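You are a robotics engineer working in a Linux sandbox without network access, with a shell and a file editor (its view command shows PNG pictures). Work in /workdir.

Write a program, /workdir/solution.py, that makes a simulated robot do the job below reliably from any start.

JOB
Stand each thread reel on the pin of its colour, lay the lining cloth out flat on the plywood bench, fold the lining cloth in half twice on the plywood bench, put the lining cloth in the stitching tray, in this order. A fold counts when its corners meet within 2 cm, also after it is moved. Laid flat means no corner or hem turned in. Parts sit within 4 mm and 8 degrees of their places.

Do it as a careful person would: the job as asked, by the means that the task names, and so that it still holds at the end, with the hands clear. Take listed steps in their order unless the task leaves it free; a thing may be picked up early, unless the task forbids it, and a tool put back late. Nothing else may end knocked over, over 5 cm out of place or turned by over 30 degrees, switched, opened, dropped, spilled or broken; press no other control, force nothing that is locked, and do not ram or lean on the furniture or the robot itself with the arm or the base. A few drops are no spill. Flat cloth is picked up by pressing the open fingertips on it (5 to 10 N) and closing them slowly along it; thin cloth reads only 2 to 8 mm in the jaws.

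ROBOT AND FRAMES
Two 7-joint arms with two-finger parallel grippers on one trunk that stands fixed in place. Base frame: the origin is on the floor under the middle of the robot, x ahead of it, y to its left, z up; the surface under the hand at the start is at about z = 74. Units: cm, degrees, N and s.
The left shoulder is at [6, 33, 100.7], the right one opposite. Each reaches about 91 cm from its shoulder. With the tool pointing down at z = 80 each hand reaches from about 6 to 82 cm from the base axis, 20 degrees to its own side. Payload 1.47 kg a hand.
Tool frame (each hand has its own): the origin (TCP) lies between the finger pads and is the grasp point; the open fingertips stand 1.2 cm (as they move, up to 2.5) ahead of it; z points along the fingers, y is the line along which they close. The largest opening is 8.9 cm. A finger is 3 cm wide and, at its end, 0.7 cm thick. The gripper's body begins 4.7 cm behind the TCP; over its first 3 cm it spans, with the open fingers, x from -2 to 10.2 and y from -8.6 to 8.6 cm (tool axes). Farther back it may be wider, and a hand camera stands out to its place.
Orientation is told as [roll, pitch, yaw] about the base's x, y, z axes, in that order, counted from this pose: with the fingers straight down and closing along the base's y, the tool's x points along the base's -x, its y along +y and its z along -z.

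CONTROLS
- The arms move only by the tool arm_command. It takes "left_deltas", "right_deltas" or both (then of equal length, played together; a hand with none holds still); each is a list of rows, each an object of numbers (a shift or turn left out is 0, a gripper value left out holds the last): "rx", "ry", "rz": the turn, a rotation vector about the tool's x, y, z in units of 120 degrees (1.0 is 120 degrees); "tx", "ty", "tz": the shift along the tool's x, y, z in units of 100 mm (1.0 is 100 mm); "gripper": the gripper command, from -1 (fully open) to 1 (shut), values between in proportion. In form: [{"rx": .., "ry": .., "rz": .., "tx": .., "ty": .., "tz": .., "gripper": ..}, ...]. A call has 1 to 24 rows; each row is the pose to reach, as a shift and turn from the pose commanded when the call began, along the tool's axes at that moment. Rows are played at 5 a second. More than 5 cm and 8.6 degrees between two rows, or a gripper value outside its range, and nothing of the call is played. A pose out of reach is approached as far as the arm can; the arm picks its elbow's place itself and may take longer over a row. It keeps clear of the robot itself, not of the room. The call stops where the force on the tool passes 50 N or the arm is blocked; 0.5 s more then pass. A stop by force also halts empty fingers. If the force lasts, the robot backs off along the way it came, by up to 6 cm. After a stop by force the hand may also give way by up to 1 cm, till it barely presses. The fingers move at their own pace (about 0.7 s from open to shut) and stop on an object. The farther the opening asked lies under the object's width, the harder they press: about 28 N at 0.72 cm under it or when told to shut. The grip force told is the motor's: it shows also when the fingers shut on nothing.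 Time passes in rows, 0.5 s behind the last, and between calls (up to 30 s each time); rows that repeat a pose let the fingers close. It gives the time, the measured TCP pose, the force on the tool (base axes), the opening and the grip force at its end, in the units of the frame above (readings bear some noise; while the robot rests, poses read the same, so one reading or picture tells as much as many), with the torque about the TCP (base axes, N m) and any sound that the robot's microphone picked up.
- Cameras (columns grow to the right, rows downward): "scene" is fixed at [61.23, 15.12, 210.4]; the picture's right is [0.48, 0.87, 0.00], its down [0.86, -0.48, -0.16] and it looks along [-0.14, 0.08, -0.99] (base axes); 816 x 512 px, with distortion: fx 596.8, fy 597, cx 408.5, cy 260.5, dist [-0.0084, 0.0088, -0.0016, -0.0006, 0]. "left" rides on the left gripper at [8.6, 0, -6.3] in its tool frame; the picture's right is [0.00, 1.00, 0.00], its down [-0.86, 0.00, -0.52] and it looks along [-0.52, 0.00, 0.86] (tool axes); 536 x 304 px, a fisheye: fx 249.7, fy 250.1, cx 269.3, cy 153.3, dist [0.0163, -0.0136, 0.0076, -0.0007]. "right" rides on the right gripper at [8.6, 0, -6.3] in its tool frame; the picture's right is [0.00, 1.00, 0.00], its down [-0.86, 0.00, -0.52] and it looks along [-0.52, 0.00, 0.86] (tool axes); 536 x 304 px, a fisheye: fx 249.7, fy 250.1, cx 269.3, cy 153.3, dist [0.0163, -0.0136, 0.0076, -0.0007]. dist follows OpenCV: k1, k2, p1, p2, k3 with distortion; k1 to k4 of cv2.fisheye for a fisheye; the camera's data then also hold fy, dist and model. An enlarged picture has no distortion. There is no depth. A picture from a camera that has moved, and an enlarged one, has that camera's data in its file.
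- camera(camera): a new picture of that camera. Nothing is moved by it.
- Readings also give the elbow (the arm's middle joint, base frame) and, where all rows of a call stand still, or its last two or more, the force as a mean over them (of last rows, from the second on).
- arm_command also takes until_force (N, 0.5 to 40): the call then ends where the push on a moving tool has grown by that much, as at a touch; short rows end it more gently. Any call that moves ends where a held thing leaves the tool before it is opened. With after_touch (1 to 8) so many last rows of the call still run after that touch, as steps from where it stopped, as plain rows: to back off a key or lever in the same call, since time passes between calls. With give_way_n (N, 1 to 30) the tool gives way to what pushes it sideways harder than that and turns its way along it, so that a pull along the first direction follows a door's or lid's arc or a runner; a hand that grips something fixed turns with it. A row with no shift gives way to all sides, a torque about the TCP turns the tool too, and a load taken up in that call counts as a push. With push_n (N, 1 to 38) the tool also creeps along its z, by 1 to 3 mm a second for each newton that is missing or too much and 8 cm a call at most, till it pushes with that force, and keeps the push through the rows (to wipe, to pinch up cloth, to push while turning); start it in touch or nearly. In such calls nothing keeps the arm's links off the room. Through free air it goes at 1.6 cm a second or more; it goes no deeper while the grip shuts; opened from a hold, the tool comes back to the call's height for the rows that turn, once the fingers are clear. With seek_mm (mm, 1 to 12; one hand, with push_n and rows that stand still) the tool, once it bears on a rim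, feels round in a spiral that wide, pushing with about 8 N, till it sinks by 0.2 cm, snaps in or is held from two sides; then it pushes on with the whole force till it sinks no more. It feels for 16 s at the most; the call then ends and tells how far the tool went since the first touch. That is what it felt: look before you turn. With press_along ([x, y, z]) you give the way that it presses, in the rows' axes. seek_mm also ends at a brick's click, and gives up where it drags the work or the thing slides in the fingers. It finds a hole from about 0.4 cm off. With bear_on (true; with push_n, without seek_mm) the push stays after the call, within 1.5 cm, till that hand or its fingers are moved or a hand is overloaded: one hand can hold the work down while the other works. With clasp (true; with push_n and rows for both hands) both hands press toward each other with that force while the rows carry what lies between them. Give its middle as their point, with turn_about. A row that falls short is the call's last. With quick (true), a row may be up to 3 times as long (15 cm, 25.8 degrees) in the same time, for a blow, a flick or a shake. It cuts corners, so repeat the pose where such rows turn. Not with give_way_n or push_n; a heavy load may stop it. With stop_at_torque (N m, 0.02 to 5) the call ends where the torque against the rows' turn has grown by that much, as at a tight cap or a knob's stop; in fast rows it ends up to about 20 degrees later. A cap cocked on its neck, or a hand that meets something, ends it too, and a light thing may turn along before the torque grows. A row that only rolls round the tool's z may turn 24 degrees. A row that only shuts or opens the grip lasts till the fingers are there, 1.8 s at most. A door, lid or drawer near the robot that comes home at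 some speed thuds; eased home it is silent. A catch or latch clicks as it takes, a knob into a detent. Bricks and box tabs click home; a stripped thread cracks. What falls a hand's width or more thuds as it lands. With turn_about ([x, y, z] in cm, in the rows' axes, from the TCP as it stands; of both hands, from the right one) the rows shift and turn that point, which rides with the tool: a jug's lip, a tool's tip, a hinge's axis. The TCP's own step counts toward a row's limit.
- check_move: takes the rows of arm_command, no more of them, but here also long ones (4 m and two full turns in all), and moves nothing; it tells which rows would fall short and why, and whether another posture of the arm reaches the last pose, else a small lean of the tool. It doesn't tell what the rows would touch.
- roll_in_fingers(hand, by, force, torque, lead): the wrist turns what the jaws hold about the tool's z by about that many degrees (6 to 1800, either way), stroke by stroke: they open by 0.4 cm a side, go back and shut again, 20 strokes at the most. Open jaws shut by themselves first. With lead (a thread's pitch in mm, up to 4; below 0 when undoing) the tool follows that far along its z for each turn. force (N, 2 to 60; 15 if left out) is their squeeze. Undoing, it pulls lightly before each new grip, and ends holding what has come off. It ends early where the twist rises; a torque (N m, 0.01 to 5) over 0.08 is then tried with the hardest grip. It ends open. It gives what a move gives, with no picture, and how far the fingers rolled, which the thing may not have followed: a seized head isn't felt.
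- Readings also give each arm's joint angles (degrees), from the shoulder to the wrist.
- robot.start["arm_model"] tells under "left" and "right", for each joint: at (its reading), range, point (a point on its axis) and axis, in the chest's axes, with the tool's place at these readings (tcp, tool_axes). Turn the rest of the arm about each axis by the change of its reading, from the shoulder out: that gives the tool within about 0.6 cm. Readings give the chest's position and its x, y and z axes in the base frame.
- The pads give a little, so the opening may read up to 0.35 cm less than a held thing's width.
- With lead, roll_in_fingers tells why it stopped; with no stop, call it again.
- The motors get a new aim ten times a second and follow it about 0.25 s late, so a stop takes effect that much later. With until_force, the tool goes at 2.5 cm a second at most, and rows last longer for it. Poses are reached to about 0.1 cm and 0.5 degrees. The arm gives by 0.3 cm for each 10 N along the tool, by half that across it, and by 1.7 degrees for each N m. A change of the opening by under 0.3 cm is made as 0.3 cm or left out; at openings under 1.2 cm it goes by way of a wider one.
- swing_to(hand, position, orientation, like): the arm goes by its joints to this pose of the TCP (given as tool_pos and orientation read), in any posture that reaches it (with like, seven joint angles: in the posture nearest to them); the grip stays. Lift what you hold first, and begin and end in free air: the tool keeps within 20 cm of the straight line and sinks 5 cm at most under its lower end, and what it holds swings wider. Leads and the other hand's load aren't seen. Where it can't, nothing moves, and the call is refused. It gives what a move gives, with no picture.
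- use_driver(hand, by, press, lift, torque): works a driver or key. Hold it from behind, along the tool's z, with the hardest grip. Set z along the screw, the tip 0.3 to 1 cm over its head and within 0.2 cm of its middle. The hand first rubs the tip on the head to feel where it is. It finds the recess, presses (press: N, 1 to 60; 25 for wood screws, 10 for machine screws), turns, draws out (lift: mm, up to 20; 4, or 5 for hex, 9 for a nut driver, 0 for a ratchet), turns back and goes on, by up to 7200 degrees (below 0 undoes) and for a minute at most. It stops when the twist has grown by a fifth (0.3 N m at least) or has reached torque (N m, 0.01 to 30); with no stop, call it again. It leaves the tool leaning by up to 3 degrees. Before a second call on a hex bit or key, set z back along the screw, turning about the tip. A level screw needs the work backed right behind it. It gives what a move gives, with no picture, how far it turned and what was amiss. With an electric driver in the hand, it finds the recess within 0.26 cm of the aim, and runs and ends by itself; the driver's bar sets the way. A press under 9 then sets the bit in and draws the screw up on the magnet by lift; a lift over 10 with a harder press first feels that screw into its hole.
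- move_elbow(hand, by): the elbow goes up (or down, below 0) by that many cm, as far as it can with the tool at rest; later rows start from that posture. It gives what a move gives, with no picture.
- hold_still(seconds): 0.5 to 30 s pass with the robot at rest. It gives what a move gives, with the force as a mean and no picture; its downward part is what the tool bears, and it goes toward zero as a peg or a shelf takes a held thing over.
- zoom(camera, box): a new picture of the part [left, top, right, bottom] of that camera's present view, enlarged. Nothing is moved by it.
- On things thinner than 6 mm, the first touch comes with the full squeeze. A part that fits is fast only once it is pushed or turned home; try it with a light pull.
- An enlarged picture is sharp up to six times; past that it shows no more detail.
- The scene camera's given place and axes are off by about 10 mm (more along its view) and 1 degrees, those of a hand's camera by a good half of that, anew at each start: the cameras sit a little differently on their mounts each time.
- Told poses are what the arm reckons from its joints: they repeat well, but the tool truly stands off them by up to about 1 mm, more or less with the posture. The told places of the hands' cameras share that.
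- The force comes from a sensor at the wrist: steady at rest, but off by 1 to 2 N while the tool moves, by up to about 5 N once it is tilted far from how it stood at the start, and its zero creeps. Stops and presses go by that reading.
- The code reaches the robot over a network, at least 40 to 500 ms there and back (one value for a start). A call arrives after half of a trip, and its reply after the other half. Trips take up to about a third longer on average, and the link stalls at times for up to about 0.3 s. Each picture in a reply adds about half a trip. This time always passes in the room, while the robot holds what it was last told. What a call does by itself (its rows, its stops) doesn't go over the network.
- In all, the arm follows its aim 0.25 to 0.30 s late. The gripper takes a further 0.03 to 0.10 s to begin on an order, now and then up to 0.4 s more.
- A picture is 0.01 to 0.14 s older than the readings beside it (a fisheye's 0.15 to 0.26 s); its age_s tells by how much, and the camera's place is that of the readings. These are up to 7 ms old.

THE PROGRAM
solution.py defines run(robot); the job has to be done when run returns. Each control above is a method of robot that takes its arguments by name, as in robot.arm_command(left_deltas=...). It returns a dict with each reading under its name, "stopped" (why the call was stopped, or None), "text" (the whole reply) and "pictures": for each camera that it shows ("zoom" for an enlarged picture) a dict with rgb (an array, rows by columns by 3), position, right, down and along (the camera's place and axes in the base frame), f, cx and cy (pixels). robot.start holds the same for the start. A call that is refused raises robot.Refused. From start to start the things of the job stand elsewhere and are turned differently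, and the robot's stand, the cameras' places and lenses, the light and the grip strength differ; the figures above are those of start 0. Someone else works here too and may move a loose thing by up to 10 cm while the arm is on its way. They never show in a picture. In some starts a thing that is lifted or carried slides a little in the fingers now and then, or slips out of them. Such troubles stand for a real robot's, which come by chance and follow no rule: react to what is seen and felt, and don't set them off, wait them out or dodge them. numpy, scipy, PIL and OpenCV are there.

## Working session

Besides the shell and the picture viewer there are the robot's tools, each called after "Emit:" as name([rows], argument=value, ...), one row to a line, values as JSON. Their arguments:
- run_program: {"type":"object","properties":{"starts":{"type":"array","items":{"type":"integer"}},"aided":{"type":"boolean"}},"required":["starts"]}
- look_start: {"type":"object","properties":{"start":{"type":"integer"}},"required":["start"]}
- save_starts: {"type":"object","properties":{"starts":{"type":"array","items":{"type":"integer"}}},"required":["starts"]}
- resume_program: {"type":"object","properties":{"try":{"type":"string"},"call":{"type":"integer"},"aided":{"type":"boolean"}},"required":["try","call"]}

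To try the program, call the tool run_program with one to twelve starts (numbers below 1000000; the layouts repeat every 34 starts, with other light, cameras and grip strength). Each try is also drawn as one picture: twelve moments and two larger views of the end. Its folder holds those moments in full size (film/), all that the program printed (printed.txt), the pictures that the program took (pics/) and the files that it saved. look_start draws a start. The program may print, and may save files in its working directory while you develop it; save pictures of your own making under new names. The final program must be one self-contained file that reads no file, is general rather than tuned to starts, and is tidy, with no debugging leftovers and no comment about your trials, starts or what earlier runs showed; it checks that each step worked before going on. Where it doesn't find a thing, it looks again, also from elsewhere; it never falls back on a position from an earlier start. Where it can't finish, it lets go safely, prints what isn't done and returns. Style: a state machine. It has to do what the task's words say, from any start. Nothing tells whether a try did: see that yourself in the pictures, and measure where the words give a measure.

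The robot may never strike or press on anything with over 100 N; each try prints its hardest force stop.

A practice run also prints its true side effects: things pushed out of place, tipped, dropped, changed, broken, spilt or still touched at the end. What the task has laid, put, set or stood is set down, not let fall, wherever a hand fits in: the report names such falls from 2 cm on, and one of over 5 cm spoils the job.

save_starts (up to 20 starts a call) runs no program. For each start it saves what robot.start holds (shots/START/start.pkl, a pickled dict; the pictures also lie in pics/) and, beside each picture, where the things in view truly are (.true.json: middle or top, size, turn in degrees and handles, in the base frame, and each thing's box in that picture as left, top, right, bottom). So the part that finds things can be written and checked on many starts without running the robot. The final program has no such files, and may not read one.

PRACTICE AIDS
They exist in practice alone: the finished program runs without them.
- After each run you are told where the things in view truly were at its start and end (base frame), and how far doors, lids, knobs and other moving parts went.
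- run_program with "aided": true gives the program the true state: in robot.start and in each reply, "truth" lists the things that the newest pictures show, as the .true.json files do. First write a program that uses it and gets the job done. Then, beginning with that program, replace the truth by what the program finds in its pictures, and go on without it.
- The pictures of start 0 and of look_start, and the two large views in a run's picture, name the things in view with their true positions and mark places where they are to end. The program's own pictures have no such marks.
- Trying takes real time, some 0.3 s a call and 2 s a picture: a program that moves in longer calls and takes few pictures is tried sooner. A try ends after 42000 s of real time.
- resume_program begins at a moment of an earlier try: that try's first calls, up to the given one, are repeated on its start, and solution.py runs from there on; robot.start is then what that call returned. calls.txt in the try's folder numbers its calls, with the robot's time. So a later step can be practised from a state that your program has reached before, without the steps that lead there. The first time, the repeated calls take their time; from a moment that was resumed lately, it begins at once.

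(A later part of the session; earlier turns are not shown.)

```bash
cd /workdir; cat src/e_find.py src/f_world.py
```

```text
# ---------------------------------------------------------------- finding things

# Tones counted from the bench's, and how far they stray.
TONES = {
    "wood": ((-0.05, 0.0, 0.0), (0.35, 0.04, 0.05)),
    "flange": ((0.1, -0.11, 0.21), (0.4, 0.04, 0.06)),
    "pink": ((-0.4, 0.7, 0.55), (0.45, 0.15, 0.13)),
    "black": ((-1.25, -0.08, 0.2), (0.35, 0.1, 0.13)),
    "white": ((0.0, -0.08, 0.19), (0.4, 0.045, 0.055)),
    "blue": ((-0.7, -0.45, 0.62), (0.45, 0.17, 0.17)),
    "yellow": ((-0.4, 0.09, -0.85), (0.45, 0.1, 0.22)),
}


def likeness(seen, name):
    """From 1 where a tone is the named one to 0 where it is far from it or unseen."""
    tone, spread = np.array(TONES[name], np.float32)
    return np.nan_to_num(1 / (1 + (np.square((seen - tone) / spread).sum(-1) / 5) ** 3))


@dataclass(frozen=True)
class Frame:
    """A place and a turn in the plan."""
    centre: np.ndarray
    yaw: float

    @property
    def axes(self):
        return np.array([way(self.yaw), across(way(self.yaw))])

    def place(self, local):
        return self.centre + np.asarray(local, float) @ self.axes

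    def local(self, xy):
        return (np.asarray(xy, float)[..., :2] - self.centre) @ self.axes.T


def find_bench(views):
    """The bench's front and left edges: the best place for its outline around bare wood."""
    grid = Grid((0.0, -90.0), (125.0, 110.0), 0.5)
    depth, width = round(BENCH_DEPTH / grid.cell), round(BENCH_WIDTH / grid.cell)
    score = 0.0
    for view in views:
        seen = cv2.GaussianBlur(view.tones_at(grid.points(BENCH_Z)), (3, 3), 0)
        for axis, sign in itertools.product((0, 1), (-1, 1)):
            inner, outer = np.roll(seen, 2 * sign, axis), np.roll(seen, -2 * sign, axis)
            step = np.nan_to_num(np.clip(length((inner - outer) * [1, 3, 3]) - 0.08, 0, 0.3))
            edge = step * likeness(inner, "wood") * (1.3 - likeness(np.roll(seen, -7 * sign, axis), "wood"))
            total = np.cumsum(edge, 1 - axis)
            if axis == 0:
                side = (total[:, width:] - total[:, :-width])[depth * (sign > 0):][:grid.shape[0] - depth]
            else:
                side = (total[depth:] - total[:-depth])[:, width * (sign > 0):][:, :grid.shape[1] - width]
            score = score + side
    score = ndimage.gaussian_filter(score, 1.5)
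    return grid.place(np.unravel_index(score.argmax(), score.shape))


def find_board(views, low, high, tray):
    """The reel board: a strip a little darker than the wood around it. None if it isn't seen."""
    grid = Grid(low, high, 0.5)
    off_tray = (np.abs(tray.local(grid.points(0.0))) - TRAY_HALF).max(-1) > 5.0
    slopes = 0.0
    for view in views:
        seen = view.tones_at(grid.points(BENCH_Z + BOARD_THICKNESS))
        brown = ndimage.binary_erosion(off_tray & (length(seen[..., 1:]) < 0.14))
        lightness = cv2.GaussianBlur(np.nan_to_num(seen[..., 0]), (0, 0), 1.0)
        slopes = slopes + np.clip(np.gradient(lightness), -0.04, 0.04) * brown / len(views)
    cells = Grid((-18.0, -18.0), (18.1, 18.1), grid.cell).points(0.0)
    best, found = 0.008, None
    for yaw in np.arange(0.0, 180.0, 3.0):
        frame = Frame(np.zeros(2), yaw)
        inside = np.clip(0.5 + (BOARD_HALF - np.abs(frame.local(cells))).min(-1) / grid.cell, 0, 1)
        rims = np.gradient(-inside)
        score = sum(cv2.filter2D(s, -1, r) for s, r in zip(slopes, rims)) / np.hypot(*rims).sum()
        if score.max() > best:
            best, found = score.max(), Frame(grid.place(np.unravel_index(score.argmax(), score.shape)), yaw)
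    return found


PINS = np.array([[(k - 2) * PIN_SPACING, PIN_ROW] for k in range(len(COLOURS))])


def find_tray(view, low, high):
    """The tray, roughly, by the row of coloured discs under its pins. None if it isn't seen."""
    grid = Grid(low, high, 0.4)
    seen = view.tones_at(grid.points(DISC_Z))
    scores = []
    for colour in COLOURS:
        like = likeness(seen, colour)
        scores.append(ring_mean(like, 0.5, DISC_RADIUS, grid.cell) - 2 * ring_mean(like, 2.8, 3.6, grid.cell))
    frames = [Frame(grid.place(cell) - Frame(np.zeros(2), yaw).place(pin), yaw)
              for pin, score in zip(PINS, scores) for cell in peaks(score, 0.5, 9)[:2] for yaw in range(0, 360, 2)]
    if not frames:
        return None
    discs = np.array([frame.place(PINS) for frame in frames])
    total = sum(np.maximum(grid.read(score, discs[:, k]), 0) for k, score in enumerate(scores))
    return frames[total.argmax()] if total.max() > 2.2 else None


def find_discs(view, tray):
    """The middles of the discs that show near their places on a tray."""
    discs = {}
    for colour, place in zip(COLOURS, at(tray.place(PINS), DISC_Z)):
        middle, radius, share = fit_circle(view, place, DISC_RADIUS)
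        face = likeness(view.tones_at(middle + at(1.6 * spokes(24), 0.0)), colour).mean()
        if share > 0.55 and face > 0.55 and abs(radius / DISC_RADIUS - 1) < 0.12:
            discs[colour] = middle
    return discs


def thread_colour(view, top):
    """The colour of the thread under a standing reel's top, or None if it doesn't show."""
    toward = view.position - top
    if length(toward[:2]) < 0.22 * toward[2]:
        return None
    side = [at(top[:2] + 1.35 * way(bearing(toward) + turn), top[2] - down)
            for turn in (-20, 0, 20) for down in (2.5, 3.0, 3.5, 4.0, 4.5)]
    seen = view.tones_at(np.array(side))
    like, colour = max((likeness(seen, colour).mean(), colour) for colour in COLOURS)
    return colour if like > 0.5 else None


def find_reel_tops(view, low, high, z=BENCH_Z + REEL_HEIGHT + 0.5):
    """The tops of standing reels, as seen at a height, each with its colour: pale rings around dark bores."""
    grid = Grid(low, high, 0.2)
    seen = np.nan_to_num(view.tones_at(grid.points(z)), nan=-3.0)
    ring = ring_mean(seen, 0.75, 1.2, grid.cell)
    spread = np.sqrt(np.abs(ring_mean(seen[..., 0] ** 2, 0.75, 1.2, grid.cell) - ring[..., 0] ** 2))
    contrast = ring[..., 0] - ring_mean(seen[..., 0], 0.0, 0.4, grid.cell)
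    tops = []
    for cell in peaks((contrast - 2.5 * spread) * (likeness(ring, "flange") > 0.4), 0.1, 11)[:12]:
        top, radius, share = fit_circle(view, at(grid.place(cell), z), REEL_RADIUS)
        if share > 0.45 and abs(radius / REEL_RADIUS - 1) < 0.15 and length(top[:2] - grid.place(cell)) < 0.45:
            tops.append((top, thread_colour(view, top)))
    return tops


def find_blobs(view, colour, low, high, known_balls):
    """Places, best first, where a patch of a reel's colour and size shows."""
    grid = Grid(low, high, 0.3)
    points = grid.points(BENCH_Z + 2.0)
    like = likeness(view.tones_at(points), colour) * ~view.hidden(points, known_balls)
    score = ring_mean(like, 0.0, 1.3, grid.cell) - 1.5 * ring_mean(like, 3.6, 4.8, grid.cell)
    return list(at(grid.place(peaks(cv2.GaussianBlur(score, (0, 0), 1.0), 0.35, 21)), BENCH_Z + 2.0))


def reel_agreement(view, like, middles, axes):
    """How well a picture's likeness to the thread bears out poses of a reel."""
    toward = unit(view.position - middles)
    side = unit(np.cross(axes, toward))
    frames = np.stack([axes, side, np.cross(side, axes)], 1)
    on = [(along, 1.35 * way(turn)[1], 1.35 * way(turn)[0])
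          for along in (-2.4, -2.0, -0.8, 0.8, 2.0, 2.4) for turn in (-58, -25, 0, 25, 58)]
    off = [(along, aside, 0.0) for along in (-2.0, -0.8, 0.8, 2.0) for aside in (-2.1, -1.7, 1.7, 2.1)]
    on, off = (middles[:, None] + np.array(spots) @ frames for spots in (on, off))
    lengthwise = np.cross(toward, side)
    ends = [middles + sign * (REEL_HEIGHT / 2 * axes + (beyond + 1.5 * np.abs((axes * toward).sum(1))[:, None])
                              * lengthwise) + aside * side
            for sign in (-1, 1) for beyond in (0.25, 0.6) for aside in (-0.7, 0.0, 0.7)]
    off = np.concatenate([off, np.stack(ends, 1)], 1)
    seen = [cv2.remap(like, np.nan_to_num(view.pixels(spots), nan=-9).astype(np.float32), None, cv2.INTER_LINEAR)
            for spots in (on, off)]
    return seen[0].mean(1) - seen[1].mean(1)


def fit_reel(views, colour, near, known_balls):
    """The middle and axis of a reel that lies anyhow near a point, and how well they fit (1 at best)."""
    grid = Grid(near - 12.0, near + 12.0, 0.15)
    points = grid.points(near[2])
    likes = []
    for view in views:
        like = likeness(tones(view.rgb) - view.camera.wood, colour)
        covered = view.pixels(points[view.hidden(points, known_balls)])
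        mask = np.zeros(like.shape, bool)
        mask[tuple(covered[np.isfinite(covered[:, 0])].astype(int).T[::-1])] = True
        likes.append(np.where(ndimage.binary_dilation(mask, iterations=2), np.minimum(like, 0.3), like))
    random = np.random.default_rng(0)
    best = np.column_stack([np.tile(near, (8, 1)), at(spokes(16)[:8], 0.0)])
    for spread in np.geomspace(2.5, 0.06, 12):
        tries = best[random.integers(len(best), size=1200)]
        tries = tries + spread * random.normal(size=tries.shape) * [1.0, 1.0, 0.7, 0.3, 0.3, 0.2]
        tries[:, 3:] = unit(tries[:, 3:])
        tries[:, 2] = np.maximum(tries[:, 2], BENCH_Z + 1.4 + 1.4 * np.abs(tries[:, 5]))
        score = np.mean([reel_agreement(view, cv2.GaussianBlur(like, (0, 0), 1.0 + 2 * spread), tries[:, :3],
                                        tries[:, 3:]) for view, like in zip(views, likes)], 0)
        best = tries[np.argsort(-score)[:25]]
    return best[0, :3], best[0, 3:], score.max()


def cloth_share(seen):
    """From 0 beside the red cloth to 1 on it; a half on its edge."""
    return np.nan_to_num(np.clip(seen[..., 1] / 0.84, 0, 1) * (seen[..., 2] < 0.17 + 0.25 * seen[..., 1]))


def largest_patch(mask):
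    labels, count = ndimage.label(ndimage.binary_opening(mask, iterations=2))
    if not count:
        return labels > 0
    return ndimage.binary_fill_holes(labels == 1 + np.bincount(labels.ravel())[1:].argmax())


# ---------------------------------------------------------------- the workplace

HAND_CAMERA, HAND_CAMERA_AIM = np.array([8.6, 0.0, -6.3]), unit([-0.42, 0.0, 0.91])
TRAVEL_Z = 91.0


class Workplace:
    """What is known of the bench and the things on it, and the ways to look at them."""

    def __init__(self, body):
        self.body = body
        pictures = body.robot.start["pictures"]
        self.cameras = {name: Camera(name, pictures[name]) for name in ("scene", *HANDS)}
        self.first_views = [self.view(name, pictures[name]) for name in self.cameras]
        self.corner = find_bench(self.first_views)
        self.doubt = 2.0
        self.tray = self.board = None
        self.standing, self.seated, self.heap = {}, set(), []

    @property
    def bounds(self):
        return self.corner, self.corner + [BENCH_DEPTH, BENCH_WIDTH]

    def pin(self, colour):
        return self.tray.place(PINS[COLOURS.index(colour)])

    def seat(self, colour):
        """Where the top of a reel is on its pin."""
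        return at(self.pin(colour), DISC_Z + REEL_HEIGHT)

    def reel_tops(self, but=None):
        tops = {**self.standing, **{colour: self.seat(colour) for colour in self.seated}}
        return [top for colour, top in tops.items() if colour != but]

    def ground(self, xy):
        """The height of what a reel stands on at a place."""
        if (np.abs(self.tray.local(xy)) < TRAY_HALF).all():
            return DISC_Z if self.tray.local(xy)[1] > PIN_ROW - 3.4 else TRAY_FLOOR_Z
        on_board = self.board and (np.abs(self.board.local(xy)) < BOARD_HALF).all()
        return BENCH_Z + BOARD_THICKNESS if on_board else BENCH_Z

    def furniture(self):
        """The walls along the bench's left and far edges, the shelf on struts over its far right
        corner, the robot's own stand and all that is behind it."""
        (_, right), (far, left) = self.bounds
        return [block((50.0, left + 50.3), (200.0, 50.0), rounding=self.doubt),
                block((far + 50.0, 0.0), (50.0, 200.0), rounding=self.doubt),
                block((far, right), (28.5, 35.0), 130.0, 113.5, rounding=self.doubt),
                *[block((far, right + aside), (out, 1.0), 130.0, low, rounding=self.doubt)
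                  for aside in (3.2, 31.7) for out, low in ((8.0, 103.0), (15.0, 107.0), (22.0, 110.5))],
                block((4.0, 0.0), (11.5, 48.0), BENCH_Z + 1.0),
                block((-5.0, 0.0), rounding=3.0),
                block((-63.0, 0.0), (50.0, 200.0))]

    def blocks(self, but=None):
        """All that the hands must keep off, but for one reel."""
        blocks = self.furniture() + self.heap
        blocks += [block(top, top=top[2], rounding=REEL_RADIUS) for top in self.reel_tops(but)]
        x, y = np.subtract(TRAY_HALF, 0.5)
        for middle, half in (((x, 0), (0, y)), ((-x, 0), (0, y)), ((0, -y), (x, 0)), ((0, y), (x, 0))):
            blocks.append(block(self.tray.place(middle), half, TRAY_RIM_Z, yaw=self.tray.yaw, rounding=0.5))
        return blocks

    def overall(self, height=86.0):
        """The furniture, and a layer over the whole bench that covers whatever may be on it."""
        return self.furniture() + [block(np.mean(self.bounds, 0), (BENCH_DEPTH / 2, BENCH_WIDTH / 2), height)]

    def go(self, route):
        self.body.travel(route, self.overall())

    def view(self, name, picture):
        body = self.body
        arms = [body.arm[h].balls(body.joints(h)[None], body.opening(h)) for h in HANDS]
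        return View(self.cameras[name], picture, [ball for middles, radii in arms for ball in zip(middles[0], radii)])

    def look(self, name):
        return self.view(name, self.body.call("camera", camera=name)["pictures"][name])

    def look_closer(self, points):
        """An enlarged picture of the scene that covers some points."""
        whole = self.first_views[0]
        pixels = whole.pixels(points, anywhere=True).reshape(-1, 2)
        low = np.clip(pixels.min(0), 0, whole.size - 60)
        box = [int(v) for v in (*low, *np.clip(pixels.max(0), low + 60, whole.size))]
        return self.view("scene", self.body.call("zoom", camera="scene", box=box)["pictures"]["zoom"])

    def nearer_hand(self, point):
        return min(HANDS, key=lambda hand: length(point[:2] - self.body.arm[hand].shoulder[:2]))

    def look_at(self, hand, target, turn=0.0, tilt=25.0, distance=28.0):
        """Points a hand's camera at a target, as nearly from the asked side as the arm can."""
        outward = self.body.arm[hand].outward(target)
        options = []
        for t, lean, far in itertools.product(range(-100, 101, 20), (0, 12, 25, 40, 55), (0, 5, 12)):
            pose = Pose.tilted(target, outward + t, lean)
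            pose = pose.shifted(-pose.axes @ (HAND_CAMERA + (distance + far) * HAND_CAMERA_AIM))
            options.append((abs(t - turn) + abs(lean - tilt) + 4 * far, [pose]))
        self.go(self.body.best_route(hand, options, MAX_OPENING, self.overall()))
        return self.look(hand)

    def parking(self, hand):
        """A place on a hand's own side, out of the other's way and the scene camera's view."""
        options = []
        for facing, reach, z in itertools.product(range(-20, 61, 10), (30, 36), (98, 104)):
            pos = at(self.body.arm[hand].shoulder[:2] + reach * way(SIDE[hand] * facing), z)
            options.append((reach + z - 2 * facing, [Pose.tilted(pos, SIDE[hand] * (facing - 15))]))
        return self.body.clear_route(hand, options, MAX_OPENING, self.overall())

    def park(self, hand):
        route = self.parking(hand)
        if length(self.body.pose(hand).pos - route.keys[0].pos) > 1.0:
            self.go(route)

    def loose_tops(self, view, low, high):
        """The reel tops in a view but for those over the pins, which a pin on a pale disc may feign."""
        return [(top, colour) for top, colour in find_reel_tops(view, low, high)
                if length(self.tray.place(PINS) - view.slid(top, DISC_Z)[:2]).min() > DISC_RADIUS + 1.0]

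    def calibrate(self, views):
        """Adjusts the cameras and the places of tray and reels till all their lines of sight meet."""
        tops = [(view, top, colour) for view in views for top, colour in self.loose_tops(view, *self.bounds)]
        named = [(top, colour) for view, top, colour in tops if colour and length(top - view.position) < 70.0]
        reels = {colour: np.median([top for top, c in named if c == colour], 0) for _, colour in named}
        sightings = []
        for view in views:
            tray = find_tray(view, self.tray.centre - 30.0, self.tray.centre + 30.0)
            seen = {COLOURS.index(colour): disc for colour, disc in (find_discs(view, tray) if tray else {}).items()}
            for k, guess in enumerate(reels.values(), len(PINS)):
                near = min((top for v, top, _ in tops if v is view), key=lambda t: length(t - guess), default=guess + 9)
                if length(near - guess) < (4.5 if view.camera.name == "scene" else 3.0):
                    seen[k] = near
            if seen:
                sightings.append((view, list(seen), view.pixels(list(seen.values()), anywhere=True)))
        doubts = np.concatenate([camera.doubt for camera in self.cameras.values()])

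        def misses(unknowns, heights, height_doubt, tolerance):
            errors, tray, places = np.split(unknowns, [len(doubts), len(doubts) + 3])
            for camera, error in zip(self.cameras.values(), errors.reshape(3, -1)):
                camera.error = error
            self.tray, self.standing = Frame(tray[:2], tray[2]), dict(zip(reels, places.reshape(-1, 3)))
            marks = np.vstack([at(self.tray.place(PINS), DISC_Z), places.reshape(-1, 3)])
            off = np.vstack([view.pixels(marks[seen], anywhere=True) - pixels for view, seen, pixels in sightings]) / 0.5
            off /= np.sqrt(1 + length(off) / tolerance + (length(off) / (3 * tolerance)) ** 2)[:, None]
            return np.concatenate([errors / doubts, (places[2::3] - heights) / height_doubt, off.ravel()])

        unknowns = np.concatenate([0 * doubts, self.tray.centre, [self.tray.yaw], *reels.values()])
        for height_doubt, tolerance in ((0.5, 20.0), (0.03, 3.0)):
            heights = np.array([self.ground(self.standing.get(c, reels[c])) + REEL_HEIGHT for c in reels])
            unknowns = least_squares(misses, unknowns, args=(heights, height_doubt, tolerance), max_nfev=10).x
            misses(unknowns, heights, height_doubt, tolerance)
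            self.board = find_board([v for v in views if v.camera.name != "right"], *self.bounds, self.tray)
        self.corner, self.doubt = find_bench(self.first_views + views[-1:]), 0.0

    def fit_tray(self, middles):
        """Moves the tray so that its pins are under the middles of their colours."""
        if middles:
            own = np.array([PINS[COLOURS.index(colour)] for colour in middles])
            seen = np.array(list(middles.values()))[:, :2]
            yaw = bearing((own[:, 0] - own[:, 0].mean()) @ seen) if len(middles) > 2 else self.tray.yaw
            self.tray = Frame(seen.mean(0) - Frame(np.zeros(2), yaw).place(own.mean(0)), yaw)

    def note_tray(self, view):
        """Brings the tray's place up to date. Returns the middles of the free discs that show."""
        discs = {colour: middle for colour, middle in find_discs(view, self.tray).items() if colour not in self.seated}
        self.fit_tray(discs)
        return discs

    def note_reels(self, view):
        """Brings the places of the standing reels in a hand's view up to date. Returns their colours."""
        seen = set()
        for top, colour in self.loose_tops(view, view.position - 26.0, view.position + 26.0):
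            top = view.slid(top, self.ground(top) + REEL_HEIGHT)
            colour = next((c for c, old in self.standing.items() if length(top - old) < 1.5), colour)
            if colour and colour not in self.seated | seen and length(self.tray.place(PINS) - top[:2]).min() > 1.5:
                self.standing[colour] = top
                seen.add(colour)
        return seen

    def note_heap(self, view):
        """Covers the cloth with blocks that grow higher toward its middle."""
        grid = Grid(*self.bounds, 0.5)
        inside = ndimage.distance_transform_edt(largest_patch(cloth_share(view.tones_at(grid.points(76.0))) > 0.5))
        cells = np.argwhere(inside[::7, ::7] > 1) * 7
        self.heap = [block(grid.place(cell), top=min(83.0, 77.5 + 0.6 * inside[tuple(cell)]), rounding=2.0)
                     for cell in cells]
```

```bash
cd /workdir; cat src/g_reels.py src/h_cloth.py src/z_main.py; cat exp/dbg.py
```

```text
# ---------------------------------------------------------------- states: the reels

REEL_OPENING, RELEASE_OPENING = 4.8, 3.8
GRIP_TILTS = (0, 15, 30, 42, -15, 54)
SETTING_TILTS = (55, 62, 68, -45, -38)
LYING_GRIP = (1.7, 0.8)  # how far the TCP stands off a lying reel's axis, and in from its end


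class ReelStates:
    """The states that find the reels and the pins, and bring them together."""

    def survey(self):
        """Looks at pins and reels from several sides; that also tells how the cameras are mounted."""
        place = self.place
        views = list(place.first_views)
        for view in views:
            place.tray = find_tray(view, *place.bounds) or place.tray
        for spot in ((45, 30), (25, 25), (60, 35), (40, 12), (40, 60)):
            if place.tray is None:
                view = place.look_at("right", at(place.corner + spot, BENCH_Z), tilt=40, distance=34)
                place.tray = find_tray(view, *place.bounds)
        if place.tray is None:
            raise Setback("the stitching tray is not to be seen")
        for turn, tilt, distance in ((60, 12, 24), (0, 40, 32), (0, 12, 21), (-60, 12, 24)):
            views.append(place.look_at("right", at(place.pin("white"), DISC_Z), turn, tilt, distance))
            place.tray = find_tray(views[-1], *place.bounds) or place.tray
        place.park("right")
        tops = [top for view in place.first_views for top, _ in place.loose_tops(view, *place.bounds)]
        middle = np.median(tops + [at(place.corner + [25.0, 95.0], 80.0)], 0)
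        for turn, tilt, distance in ((-80, 12, 26), (0, 25, 36), (0, 0, 20), (60, 12, 24)):
            views.append(place.look_at("left", middle, turn, tilt, distance))
        place.park("left")
        views.append(place.look("scene"))
        place.calibrate(views)
        place.note_heap(views[-1])
        self.fallback = self.recover_reel
        return self.choose_reel

    def choose_reel(self):
        """Takes the reels in the order of their pins, from the farther end of the row."""
        place = self.place
        shoulder = self.body.arm["right"].shoulder[:2]
        order = max(COLOURS, COLOURS[::-1], key=lambda row: length(place.pin(row[0]) - shoulder))
        waiting = [colour for colour in order if colour not in place.seated and self.tries[colour] < 9]
        if not waiting:
            return self.check_reels
        self.colour = min(waiting, key=lambda colour: self.tries[colour] // 5)
        self.tries[self.colour] += 1
        return self.plan_reel if self.colour in place.standing else self.find_reel

    def free_route(self, hand, options, opening):
        """The best route beside the parked other arm, or None. After several tries it may brush the cloth."""
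        place = self.place
        blocks = [b for b in place.blocks(but=self.colour) if self.tries[self.colour] < 3 or b not in place.heap]
        return self.body.clear_route(hand, options, opening, blocks, other=place.parking(OTHER[hand]).postures)

    def reel_route(self, hand, top, tilt, opening, stand_off=0.0):
        """A route down to the grip on a reel that has its top at a point."""
        outward = self.body.arm[hand].outward(top)
        options = []
        for turn in range(-150, 151, 15):
            grip = Pose.tilted(top, outward + turn, tilt)
            above = grip.at_height(TRAVEL_Z).shifted(-stand_off * way(grip.heading))
            options.append((abs(turn) * (0.1 + max(tilt, 0) / 100), [above, grip.raised(7.5), grip]))
        return self.free_route(hand, options, opening)

    def pin_route(self, hand, tilt):
        return self.reel_route(hand, self.place.seat(self.colour), tilt, RELEASE_OPENING, max(0.0, 1.0 + tilt / 10))

    def bare_spots(self):
        """Where the top of a reel may be on bare bench between the arms, the handiest places first."""
        place = self.place
        spots = Grid(place.corner + 7.0, place.bounds[1] - 10.0, 3.0).points(BENCH_Z + 0.5).reshape(-1, 3)
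        blocks = place.blocks(but=self.colour) + [block(place.tray.centre, TRAY_HALF, yaw=place.tray.yaw)]
        if place.board:
            blocks.append(block(place.board.centre, BOARD_HALF, yaw=place.board.yaw))
        free = gaps(spots, blocks)
        reach = np.max([length(spots[:, :2] - arm.shoulder[:2]) for arm in self.body.arm.values()], 0)
        edge = spots[:, 0] - place.corner[0]
        cost = np.maximum(reach - 62, 0) + 3 * np.maximum(9 - free, 0) + np.maximum(18 - edge, 0) + reach / 50
        return [at(spots[k], BENCH_Z + REEL_HEIGHT) for k in np.argsort(cost) if free[k] > 4.0][:90:5]

    def plan_reel(self):
        """Chooses hand, grip and goal: the pin if that hand reaches it, else a spot for the next grip."""
        top = self.place.standing[self.colour]
        grips = [(hand, tilt) for tilt in GRIP_TILTS for hand in HANDS]
        pinning = [grip for grip in grips if self.pin_route(*grip)]
        taking = [(hand, tilt) for hand, tilt in grips if self.reel_route(hand, top, tilt, REEL_OPENING)]
        for hand, tilt in taking:
            if (hand, tilt) in pinning:
                self.hand, self.tilt, self.spot = hand, tilt, None
                return self.take_reel
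        for spot in self.bare_spots():
            if any(self.reel_route(hand, spot, tilt, REEL_OPENING) for hand, tilt in pinning):
                for hand, tilt in taking:
                    if self.reel_route(hand, spot, tilt, RELEASE_OPENING):
                        self.hand, self.tilt, self.spot = hand, tilt, spot
                        return self.take_reel
        raise Setback(f"no hand can bring the {self.colour} reel on")

    def holds_reel(self):
        return self.gripping and 2.0 < self.body.opening(self.hand) < 6.2

    def grip_and_lift(self, grip, above):
        body, hand = self.body, self.hand
        body.move({hand: grip}, until_force=8)
        self.gripping = True
        self.place.standing.pop(self.colour, None)
        self.last_seen = grip.pos
        body.move({"open": {hand: 0.0}, hand: grip, "wait": 0.4}, {hand: grip.raised(1.0)}, {hand: above})
        if not self.holds_reel():
            raise Setback(f"the {self.colour} reel is not in the fingers")

    def let_go(self, opening=RELEASE_OPENING):
        hand, here = self.hand, self.body.pose(self.hand)
        self.gripping, self.last_seen = False, here.pos
        self.body.move({"open": {hand: opening}, "wait": 0.2}, {hand: here.raised(3.0), "speed": 8.0},
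                       {hand: here.at_height(TRAVEL_Z)})

    def take_reel(self):
        body, place, hand = self.body, self.place, self.hand
        self.last_seen = place.standing[self.colour]
        route = self.reel_route(hand, self.last_seen, self.tilt, REEL_OPENING)
        place.park(OTHER[hand])
        place.go(route)
        above, _, planned = route.keys
        body.move({hand: planned.raised(4.5), "open": {hand: REEL_OPENING}})
        if self.colour not in place.note_reels(place.look(hand)):
            raise Setback(f"the {self.colour} reel is no longer where it stood")
        grip = planned.to(place.standing[self.colour])
        postures, _ = body.arm[hand].follow(body.joints(hand)[None], [[grip.raised(2.0), grip]])
        if (length(grip.pos - planned.pos) > 0.8
                or body.room(hand, postures, REEL_OPENING, place.blocks(but=self.colour)).min() < min(route.room, 0) - 2):
            body.move({hand: above})
            return self.choose_reel
        self.grip_and_lift(grip, above)
        return self.pin_reel if self.spot is None else self.set_reel_down

    def set_reel_down(self):
        """Stands the held reel on the bench, to be gripped anew."""
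        body, place, hand = self.body, self.place, self.hand
        spots = self.bare_spots() if self.spot is None else [self.spot]
        route = next(filter(None, (self.reel_route(hand, spot, self.tilt, REEL_OPENING) for spot in spots)), None)
        if route is None:
            raise Setback(f"there is nowhere to set the {self.colour} reel down")
        place.go(route)
        down = route.keys[-1]
        body.move({hand: down.raised(2.5)}, speed=15.0)
        body.attempt({hand: down.raised(-0.8)}, speed=2.0, until_force=3)
        self.let_go(REEL_OPENING)
        place.standing[self.colour] = at(down.pos, BENCH_Z + REEL_HEIGHT)
        return self.choose_reel if self.colour in place.note_reels(place.look(hand)) else self.find_reel

    def pin_reel(self):
        body, place, hand = self.body, self.place, self.hand
        route = self.pin_route(hand, self.tilt)
        if route is None:
            raise Setback(f"no clear way to the {self.colour} pin")
        place.go(route)
        discs = place.note_tray(place.look(hand))
        if self.colour not in discs:
            return self.find_pins
        seated = route.keys[-1].to(at(discs[self.colour], DISC_Z + REEL_HEIGHT))
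        lowest = seated.pos[2] - 0.7
        body.move({hand: seated.raised(7.5)}, {hand: seated.raised(5.8), "speed": 8.0})
        body.attempt({hand: seated.at_height(lowest)}, speed=2.0, until_force=3)
        if self.holds_reel() and body.pose(hand).pos[2] > lowest + 3.0:
            body.attempt({hand: body.pose(hand), "wait": 0.4}, push_n=5, seek_mm=5,
                         press_along=(-UP @ seated.axes).tolist())
            body.attempt({hand: body.pose(hand).at_height(lowest)}, speed=2.0, until_force=3)
        if not self.holds_reel() or body.pose(hand).pos[2] > lowest + 3.0:
            raise Setback(f"the {self.colour} reel has not gone on its pin")
        self.let_go()
        if self.colour not in self.seen_seated(place.look(hand), [self.colour]):
            return self.find_reel
        place.seated.add(self.colour)
        return self.choose_reel

    def find_pins(self):
        """Looks for the pins from farther off, when they aren't where they were."""
        place = self.place
        self.tries["pins"] += 1
        view = place.look_at(self.hand, at(place.pin("white"), DISC_Z), 30 * (-1) ** self.tries["pins"], 25, 32)
        place.tray = find_tray(view, *place.bounds) or find_tray(place.look("scene"), *place.bounds) or place.tray
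        place.note_tray(view)
        if self.tries["pins"] % 3 == 0:
            raise Setback(f"the {self.colour} pin is not to be seen")
        return self.pin_reel

    def seen_seated(self, view, colours):
        """The tops of those reels that a view shows upright on their pins."""
        tops = {}
        for colour in colours:
            seat = self.place.seat(colour)
            top, radius, share = fit_circle(view, seat, REEL_RADIUS)
            ring = view.tones_at(top + at(spokes(24), 0.0))
            if (share > 0.5 and abs(radius - REEL_RADIUS) < 0.12 and length(top - seat) < 0.7
                    and likeness(ring, "flange").mean() > 0.3):
                tops[colour] = top
        return tops

    def known_balls(self):
        """Balls over what may be taken for the sought reel: the other reels and its own pin's disc."""
        tops = self.place.reel_tops(but=self.colour)
        return ([(top - down * UP, 1.9) for top in tops for down in (0.0, 2.0, 4.0, 5.4)]
                + [(at(self.place.pin(self.colour), DISC_Z), DISC_RADIUS + 0.1)])

    def reel_leads(self):
        """Yields places where the sought reel may be: near where it was, then all over the bench."""
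        place = self.place
        low, high = place.bounds[0] - 1.0, place.bounds[1] + 1.0
        spots = [self.last_seen[:2], None] + [place.corner + [x, y] for x in (20, 55) for y in (95, 60, 25)]
        for spot in spots:
            if spot is None:
                for hand in HANDS:
                    place.park(hand)
                view = place.look("scene")
                place.note_heap(view)
            else:
                place.park(OTHER[place.nearer_hand(spot)])
                view = place.look_at(place.nearer_hand(spot), at(spot, BENCH_Z + 2.0), tilt=20, distance=32)
            tops = [top for top, _ in place.loose_tops(view, low, high)
                    if all(length(view.slid(top, known[2]) - known) > 2.0 for known in place.reel_tops(self.colour))]
            yield from find_blobs(view, self.colour, low, high, self.known_balls())[:2] + tops

    def find_reel(self):
        """Looks for a reel that was moved or has slipped, and tells whether it stands or lies."""
        place = self.place
        place.standing.pop(self.colour, None)
        if length(self.last_seen[:2] - place.pin(self.colour)) < 3.0:
            place.park("left")
            if self.seen_seated(place.look_at("right", place.seat(self.colour), distance=22), [self.colour]):
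                place.seated.add(self.colour)
                return self.choose_reel
        tried = []
        for lead in self.reel_leads():
            if len(tried) > 5 or any(length(lead[:2] - old[:2]) < 3.0 for old in tried):
                continue
            tried.append(lead)
            hand, views = place.nearer_hand(lead), []
            place.park(OTHER[hand])
            for turn, tilt in ((0, 0), (-70, 5), (70, 5), (0, 55)):
                views.append(place.look_at(hand, at(lead, BENCH_Z + 3.0), turn, tilt, 22))
                if self.colour in place.note_reels(views[-1]):
                    return self.choose_reel
            middle, axis, agreement = fit_reel(views, self.colour, at(lead, BENCH_Z + 2.0), self.known_balls())
            if agreement > 0.4:
                self.lying = middle, axis
                return self.right_reel
        self.tries[self.colour] += 4
        return self.choose_reel

    def right_reel(self):
        """Takes a lying reel slantwise near one end, so that a turn of the hand stands it up."""
        middle, axis = self.lying
        off, inward = LYING_GRIP
        for tilt, hand in itertools.product(SETTING_TILTS, HANDS):
            options = []
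            for up in (axis, -axis):
                down = unit(up[2] * up - UP)
                out, (c, s) = np.sign(tilt) * down, way(tilt)
                x, z = c * out + s * up, s * out - c * up
                pos = middle + (REEL_HEIGHT / 2 - inward) * up - off * down
                grip = self.body.arm[hand].unwound(Pose.from_axes(pos, np.column_stack([x, np.cross(z, x), z])))
                options.append((0.0, [grip.at_height(TRAVEL_Z), grip]))
            route = self.free_route(hand, options, REEL_OPENING)
            spots = (spot - inward * UP for spot in (self.bare_spots() if route else []))
            spot = next((spot for spot in spots if self.reel_route(hand, spot, tilt, REEL_OPENING)), None)
            if spot is not None:
                self.hand, self.tilt, self.spot = hand, tilt, spot
                self.reach_lying_reel(route, REEL_OPENING)
                return self.set_reel_down
        return self.shift_reel

    def reach_lying_reel(self, route, opening):
        above, grip = route.keys
        self.place.park(OTHER[route.hand])
        self.place.go(route)
        self.body.move({route.hand: grip.raised(3.8), "open": {route.hand: opening}}, speed=15.0)
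        self.grip_and_lift(grip, above)

    def end_grip_route(self, hand, middle, headings, tilt, aside, opening):
        options = []
        for heading in headings:
            rise = 2.3 * way(tilt)[0] + 1.5 * abs(way(tilt)[1]) - 0.9
            grip = self.body.arm[hand].unwound(Pose.tilted(middle + at(aside * way(heading), rise), heading, tilt))
            options.append((0.0, [grip.at_height(TRAVEL_Z), grip]))
        return self.free_route(hand, options, opening)

    def shift_reel(self):
        """Takes a reel that lies in a tight place by its ends and lays it where there is room."""
        middle, axis = self.lying
        headings = (bearing(axis) + 90, bearing(axis) - 90)
        for opening, aside, tilt, hand in itertools.product((7.4, 6.6), (0.0, 1.0, -1.0, -2.0), GRIP_TILTS, HANDS):
            route = self.end_grip_route(hand, middle, headings, tilt, aside, opening)
            for spot in self.bare_spots() if route else []:
                outward = self.body.arm[hand].outward(spot)
                laying = self.end_grip_route(hand, at(spot, BENCH_Z + 1.4), (outward - 70, outward + 70), tilt,
                                             aside, opening)
                if laying:
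                    self.hand, self.tilt = hand, None
                    self.reach_lying_reel(route, opening)
                    self.place.go(laying)
                    self.body.move({hand: laying.keys[-1].raised(2.0)}, speed=15.0)
                    self.body.attempt({hand: laying.keys[-1].raised(-0.5)}, speed=2.0, until_force=3)
                    self.let_go(opening)
                    return self.choose_reel
        self.tries[self.colour] += 1
        raise Setback(f"no hand can take the lying {self.colour} reel")

    def recover_reel(self):
        """After a setback: hands up, a held reel back on the bench, and another look."""
        body, place = self.body, self.place
        if self.gripping and not (self.holds_reel() and self.tilt is not None):
            self.gripping, self.last_seen = False, body.pose(self.hand).pos
            body.attempt({"open": {self.hand: MAX_OPENING}, "wait": 2.0})
        for hand in HANDS:
            body.withdraw(hand, TRAVEL_Z, place.blocks())
        if self.gripping:
            self.spot = None
            return self.set_reel_down
        place.standing.pop(self.colour, None)
        return self.choose_reel

    def check_reels(self):
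        """Makes sure that all reels stand on their pins, and where that leaves the tray."""
        place = self.place
        place.park("left")
        tops = {}
        for turn in (0, 40, -40):
            if place.seated - set(tops):
                view = place.look_at("right", place.seat("white"), turn, 25, 27)
                tops.update(self.seen_seated(view, COLOURS))
        missing, place.seated = place.seated - set(tops), set(tops)
        place.fit_tray(tops)
        for colour in missing:
            self.last_seen = place.seat(colour)
        return self.choose_reel if missing else self.begin_cloth


class ClothStates:
    def begin_cloth(self):
        return None


# ---------------------------------------------------------------- the state machine

MOST_STATES, MOST_SETBACKS, MOST_SECONDS = 400, 40, 3000.0


class Job(ReelStates, ClothStates):
    """Each state does one step, checks it and returns the next state. A setback leads to the
    fallback state of the present part of the job."""

    def __init__(self, robot):
        self.body = Body(robot)
        self.place = Workplace(self.body)
        self.fallback = self.survey
        self.tries = Counter()
        self.colour = self.hand = self.tilt = self.spot = self.lying = None
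        self.last_seen = at(self.place.corner + [25.0, 95.0], BENCH_Z)
        self.gripping = False

    def run(self):
        state = self.survey
        for _ in range(MOST_STATES):
            if not state or self.tries["setbacks"] > MOST_SETBACKS or self.body.readings["time_s"] > MOST_SECONDS:
                break
            try:
                state = self.enter(state)
            except (Setback, self.body.robot.Refused):
                self.tries["setbacks"] += 1
                state = self.fallback

    def enter(self, state):
        return state()


def run(robot):
    Job(robot).run()


import time as _time, json as _json, traceback as _tb
np.set_printoptions(precision=2,suppress=True,linewidth=200)
_t0=_time.time()
_log=open('log.txt','w')
_n=[0]
LIMIT=[1500,900]
class _Watchdog(BaseException): pass
_states=[0]
def log(*a): print(*a,file=_log,flush=True)
def truth(b,name): return [t for t in b.readings.get('truth',[]) if t['name']==name]
def cloth_truth(b):
    c=truth(b,'lining cloth')
    return c[0] if c else None
_jl=open('joints.jsonl','w')
_call=Body.call
def _logged(self,control,**a):
    if _time.time()-_t0>LIMIT[0] or _n[0]>LIMIT[1]:
        log('WATCHDOG'); raise _Watchdog()
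    _n[0]+=1; before={h:self.joints(h) for h in HANDS}
    try: r=_call(self,control,**a)
    except self.robot.Refused as e:
        log(f'  #{_n[0]} REFUSED',e); raise
    _jl.write(_json.dumps({'n':_n[0],'control':control,'args':a,**{k:v for k,v in r.items() if k not in('pictures',)}})+'\n'); _jl.flush()
    if control in('camera','zoom'):
        log(f"  #{_n[0]} {control} {a['camera']}")
        for p in r['pictures'].values(): p['n']=_n[0]
        return r
    s=f"  #{_n[0]} [{r.get('time_s',0):.1f}s real {_time.time()-_t0:.0f} cpu {_time.process_time():.0f}] {control[:5]} { {k:v for k,v in a.items() if isinstance(v,(int,float))} or ''}"
    for h in HANDS:
        if h+'_deltas' in a or a.get('hand')==h:
            p=self.pose(h); s+=f" {h[0].upper()} {p.pos} h{p.heading:.0f} l{np.round(p.lean)} w{self.opening(h)} F{self.force(h)}"
            if 'like' in a: s+=f" dq {np.abs(self.joints(h)-before[h]).max():.0f} off {np.abs(self.joints(h)-a['like']).max():.1f}"
    log(s)
    ex=[l for l in r['text'].split('\n') if not l.startswith(('left_','right_','chest','time_s','left joints','right joints','taken','stops so far','hardest'))]
    if ex: log('       ',' '.join(ex)[:260])
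    return r
Body.call=_logged
_enter=Job.enter
def _entered(self,state):
    _states[0]+=1
    if _states[0]>600 or _time.time()-_t0>LIMIT[0]:
        log('WATCHDOG'); raise _Watchdog()
    log('STATE',state.__name__,*([self.colour,self.hand,self.tilt,self.spot] if 'reel' in state.__name__ else []))
    try: nxt=_enter(self,state)
    except (Setback,self.body.robot.Refused) as e:
        log('SETBACK',e); raise
    except Exception:
        log('CRASH',_tb.format_exc()); raise
    if state.__name__=='survey':
        p=self.place
        for c in p.cameras.values(): log('CAM',c.name,c.error)
        log('PLACE',p.corner,p.tray,p.board,p.standing)
        _json.dump({'cams':{c.name:[c.error.tolist(),c.wood.tolist()] for c in p.cameras.values()},'corner':p.corner.tolist(),'tray':[*p.tray.centre,p.tray.yaw],'board':p.board and [*p.board.centre,p.board.yaw]},open('calib.json','w'))
    if state.__name__=='find_reel': log('  LYING',self.lying,self.place.standing.get(self.colour))
    if self.body.readings.get('truth') and 'reel' in state.__name__ and state.__name__ not in('choose_reel','plan_reel'):
        log('  TRUTH',[(*t['centre'],t['tilt']) for t in truth(self.body,'thread reel')])
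    return nxt
Job.enter=_entered
_run=run
def run(robot):
    try: _run(robot)
    except _Watchdog: print('WATCHDOG')
```

```bash
cd /workdir; cat exp/e3.py; ls exp old/* dev runs | head -120
```

```text
import os
VAR=[(3,-1,3,True),(4.5,-1,4.5,True),(3,-1,1,False),(4.5,.7,4.5,False),(3,-1,3,False),(2,-1,2,False)]
def pinch(b,specs,push):
    # specs: hand -> (edge point, inward dir, heading, inner, outer, end)
    G={};op={}
    for h,(e,d,hd,i,o,end) in specs.items():
        op[h]=i-o; G[h]=autolean(b,h,at(e+d*(i+o)/2,77),hd,63.5)
    b.move({**{h:G[h].at_height(86) for h in G},'open':op},{h:G[h].at_height(75+tip_ahead(op[h])) for h in G},dict({h:G[h].at_height(74+tip_ahead(op[h])) for h in G},speed=3)); rep(b,'down')
    n=10; tr={}
    for h,(e,d,hd,i,o,end) in specs.items():
        tr[h]=[]
        for t in list(np.linspace(0,1,n+1))+[1]:
            w=op[h]*(1-t); z=b.pose(h).pos[2] if push else 73.95+tip_ahead(w)
            tr[h].append((b.unwound(h,G[h].to(at(e+d*((i+o)/2*(1-t)+end*t),z))),w))
    b.play(tr,**({'push_n':7} if push else {})); rep(b,'pinch')
    b.move({h:b.pose(h).raised(2) for h in G},speed=10); rep(b,'lift')
    for h in G: b.robot.zoom(camera=h,box=[170,104,370,304])
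    ok={h:b.opening(h)>0.05 for h in G}; log('RESULT',{h:specs[h][3:] for h in G},push,{h:b.opening(h) for h in G})
    return ok
def corners(b): return np.array(cloth_truth(b)['own_corners'])[:,:2]
def head(b,h,p,d,pref):
    return min((bearing(d)+90,bearing(d)-90),key=lambda a:abs(wrap(a-pref)))
def take_edge(b,ks,V):
    todo=list(HANDS); got={}
    for extra in (0,1.5,3):
        oc=corners(b); cen=np.array(cloth_truth(b)['centre'][:2]); sp={}
        for h in todo:
            c=oc[ks[h]]; u=unit(oc[ks[OTHER[h]]]-c); d=across(u); d*=np.sign(d@(cen-c))
            sp[h]=(c+2*u,d,head(b,h,c,d,-90*SIDE[h]),V[0]+extra,V[1],V[2]+extra); got[h]=V[0]+extra
        ok=pinch(b,sp,V[3]); todo=[h for h in todo if not ok[h]]
        if not todo: break
    return got
def take_heap(b,ks):
    for h in HANDS:
        for ins in (2.5,4):
            oc=corners(b); cen=np.array(cloth_truth(b)['centre'][:2]); d=unit(cen-oc[ks[h]]); p=oc[ks[h]]+ins*d
            hd=b.outward(h,p)+np.clip(wrap(bearing(-d)-b.outward(h,p)),-150,150)
            if pinch(b,{h:(p,across(way(hd)),hd,3.5,-3.5,0)},False)[h]: break
        if h=='left': b.move({h:b.pose(h).shifted([0,7,3])})
def away(b): b.move({'left':Pose.tilted([42,28,98],-20),'right':Pose.tilted([40,-32,98],0)},quick=True,speed=40)
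def run(robot):
    b=Body(robot); cam=robot.start['pictures']['scene']; log(os.getcwd())
    vi=int(abs(cam['position'][0])*100)%6
    import re
    m=re.search(r'start(\d+)',os.getcwd())
    if m: vi=int(m.group(1))//34%6
    V=VAR[vi]; log('VARIANT',vi,V)
    reel=min(t['centre'][1] for t in robot.start['truth'] if t['name']=='thread reel'); yc=reel-22
    tray=[t for t in robot.start['truth'] if t['name']=='stitching tray' and 'top' in t][0]
    x0=[t for t in robot.start['truth'] if t['name']=='plywood bench'][0]['top'][0]-39.5
    b.move({'left':Pose.tilted([45,25,100],60),'right':Pose.tilted([40,-20,100],0)},quick=True,speed=40)
    for cyc in range(4):
        ks={'left':3,'right':2} if cyc%2==0 else {'left':0,'right':1}
        oc=corners(b)
        if length(oc[ks['left']]-oc[ks['right']])>33: take_edge(b,ks,V); hd=-90
        else: take_heap(b,ks); hd=90
        def both(x,z,w): return {'left':autolean(b,'left',[x,yc+w/2,z],hd),'right':autolean(b,'right',[x,yc-w/2,z],-hd)}
        w=min(max(length(b.pose('left').pos-b.pose('right').pos)-2,23),31)
        b.move(both(50,98,w),both(50,124,w)); rep(b,'up')
        b.move(both(50,124,38),speed=2.5,until_force=2); rep(b,'stretch')
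        w=length(b.pose('left').pos-b.pose('right').pos)-.7
        xe=x0+4
        b.move(dict(both(xe+48,120,w),wait=.4),both(xe+5,79,w),dict(both(xe,76.9,w),speed=10)); rep(b,'laid')
        b.move(dict(both(xe-3,76.9,w),open={'left':7,'right':7},speed=5),both(xe-3,84,w),both(36,92,w)); away(b); rep(b,'free')
        look_cloth(b,cam); log('LAID',cloth_truth(b))
        if cloth_truth(b)['lies_open']>.95: break
    else: return
    oc=corners(b); far=np.argsort(-oc[:,0]); ks=dict(zip(HANDS,sorted(far[:2],key=lambda k:-oc[k,1]))); kn=dict(zip(HANDS,sorted(far[2:],key=lambda k:-oc[k,1])))
    got=take_edge(b,ks,V)
    def arc(hands,goal):
        P={h:b.pose(h) for h in hands}; legs=[]
        for t,zz in((.15,.2),(.35,.36),(.55,.38),(.75,.24),(.9,.1)):
            legs.append({h:P[h].to(at(P[h].pos[:2]*(1-t)+goal(h)*t,77+zz*length(goal(h)-P[h].pos[:2]))) for h in hands})
        b.move(*legs,speed=14); rep(b,'arc')
        E={h:P[h].to(at(goal(h),77.2)) for h in hands}; d={h:unit(goal(h)-P[h].pos[:2]) for h in hands}
        b.move(E,speed=8); rep(b,'over')
        for h in hands: robot.camera(camera=h)
        b.move(dict({h:E[h].shifted(3.5*d[h]) for h in hands},open={h:7.5 for h in hands},speed=5),{h:E[h].shifted(3.5*d[h]).raised(8) for h in hands}); rep(b,'open')
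        for h in hands: robot.camera(camera=h)
        away(b); look_cloth(b,cam)
    d=unit(oc[kn['left']]-oc[ks['left']])
    def goal(h):
        oc=corners(b); return oc[kn[h]]+2*unit(oc[kn[OTHER[h]]]-oc[kn[h]])-d*got[h]
    arc(HANDS,goal); oc=corners(b); log('FOLD1',[(oc[ks[h]]-oc[kn[h]]).round(1).tolist() for h in HANDS],cloth_truth(b))
    h='right'
    for extra in (.5,2):
        oc=corners(b); u=unit(oc[kn['left']]-oc[kn['right']]); n=across(-u)
        e=oc[kn['right']]+n*8.5; ins=V[0]+extra
        if pinch(b,{h:(e,u,bearing(n),ins,V[1]-.5,V[2]+extra)},V[3])[h]: break
    arc([h],lambda h:corners(b)[kn['left']]+n*8.5-u*ins); oc=corners(b); log('FOLD2',(oc-oc[kn['left']]).round(1).tolist(),cloth_truth(b))
    e=oc[kn['left']]+n*8
    pinch(b,{h:(e,-u,bearing(n),V[0]+1.5,-2,V[2]+1.5)},V[3])
    P=b.pose(h); c=np.array(tray['top'][:2]); a=min((tray['yaw']+90*k for k in range(4)),key=lambda a:abs(wrap(a-135))); v=way(a)
    def T(s,z): return autolean(b,h,at(c+v*s,z),a-90,63)
    b.move({h:P.shifted(at(-u*8,13))},{h:P.shifted(at(-u*12,26))},{h:T(-10,104),'wait':.4},speed=14); rep(b,'hang'); robot.camera(camera='scene')
    b.move({h:T(-10,95)},{h:T(5,78)},speed=10); rep(b,'in')
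    b.move({h:T(7,78),'open':{h:7},'speed':4},{h:T(7,90)}); away(b); look_cloth(b,cam)
    oc=corners(b); log('TRAY',(oc-oc[kn['left']]).round(1).tolist(),cloth_truth(b))
dev:
c1.py
c2.py
c3.py
common.py
ed.py
ikfit.py
lib.py
mock.py
mont.py
ns.py
ov.py
par.sh
rack.py
recal.py
room.py
tab.py
zs.py

exp:
dbg.py
e1.py
e2.py
e3.py
x1.py

old/exp1:
dbg.py
e1.py
e2.py
e3.py

old/src1:
a_head.py
b_arm.py
b_motion.py

runs:
003_start1
004_start18
004_start19
004_start32
005_start14
005_start18
005_start19
005_start21
005_start32
005_start5
006_start124
006_start127
006_start158
006_start161
006_start192
006_start195
006_start25
006_start43
006_start59
006_start77
006_start9
006_start93
007_start0
007_start14
007_start17
007_start23
007_start25
007_start26
007_start29
007_start30
007_start31
007_start4
007_start8
007_start9
```

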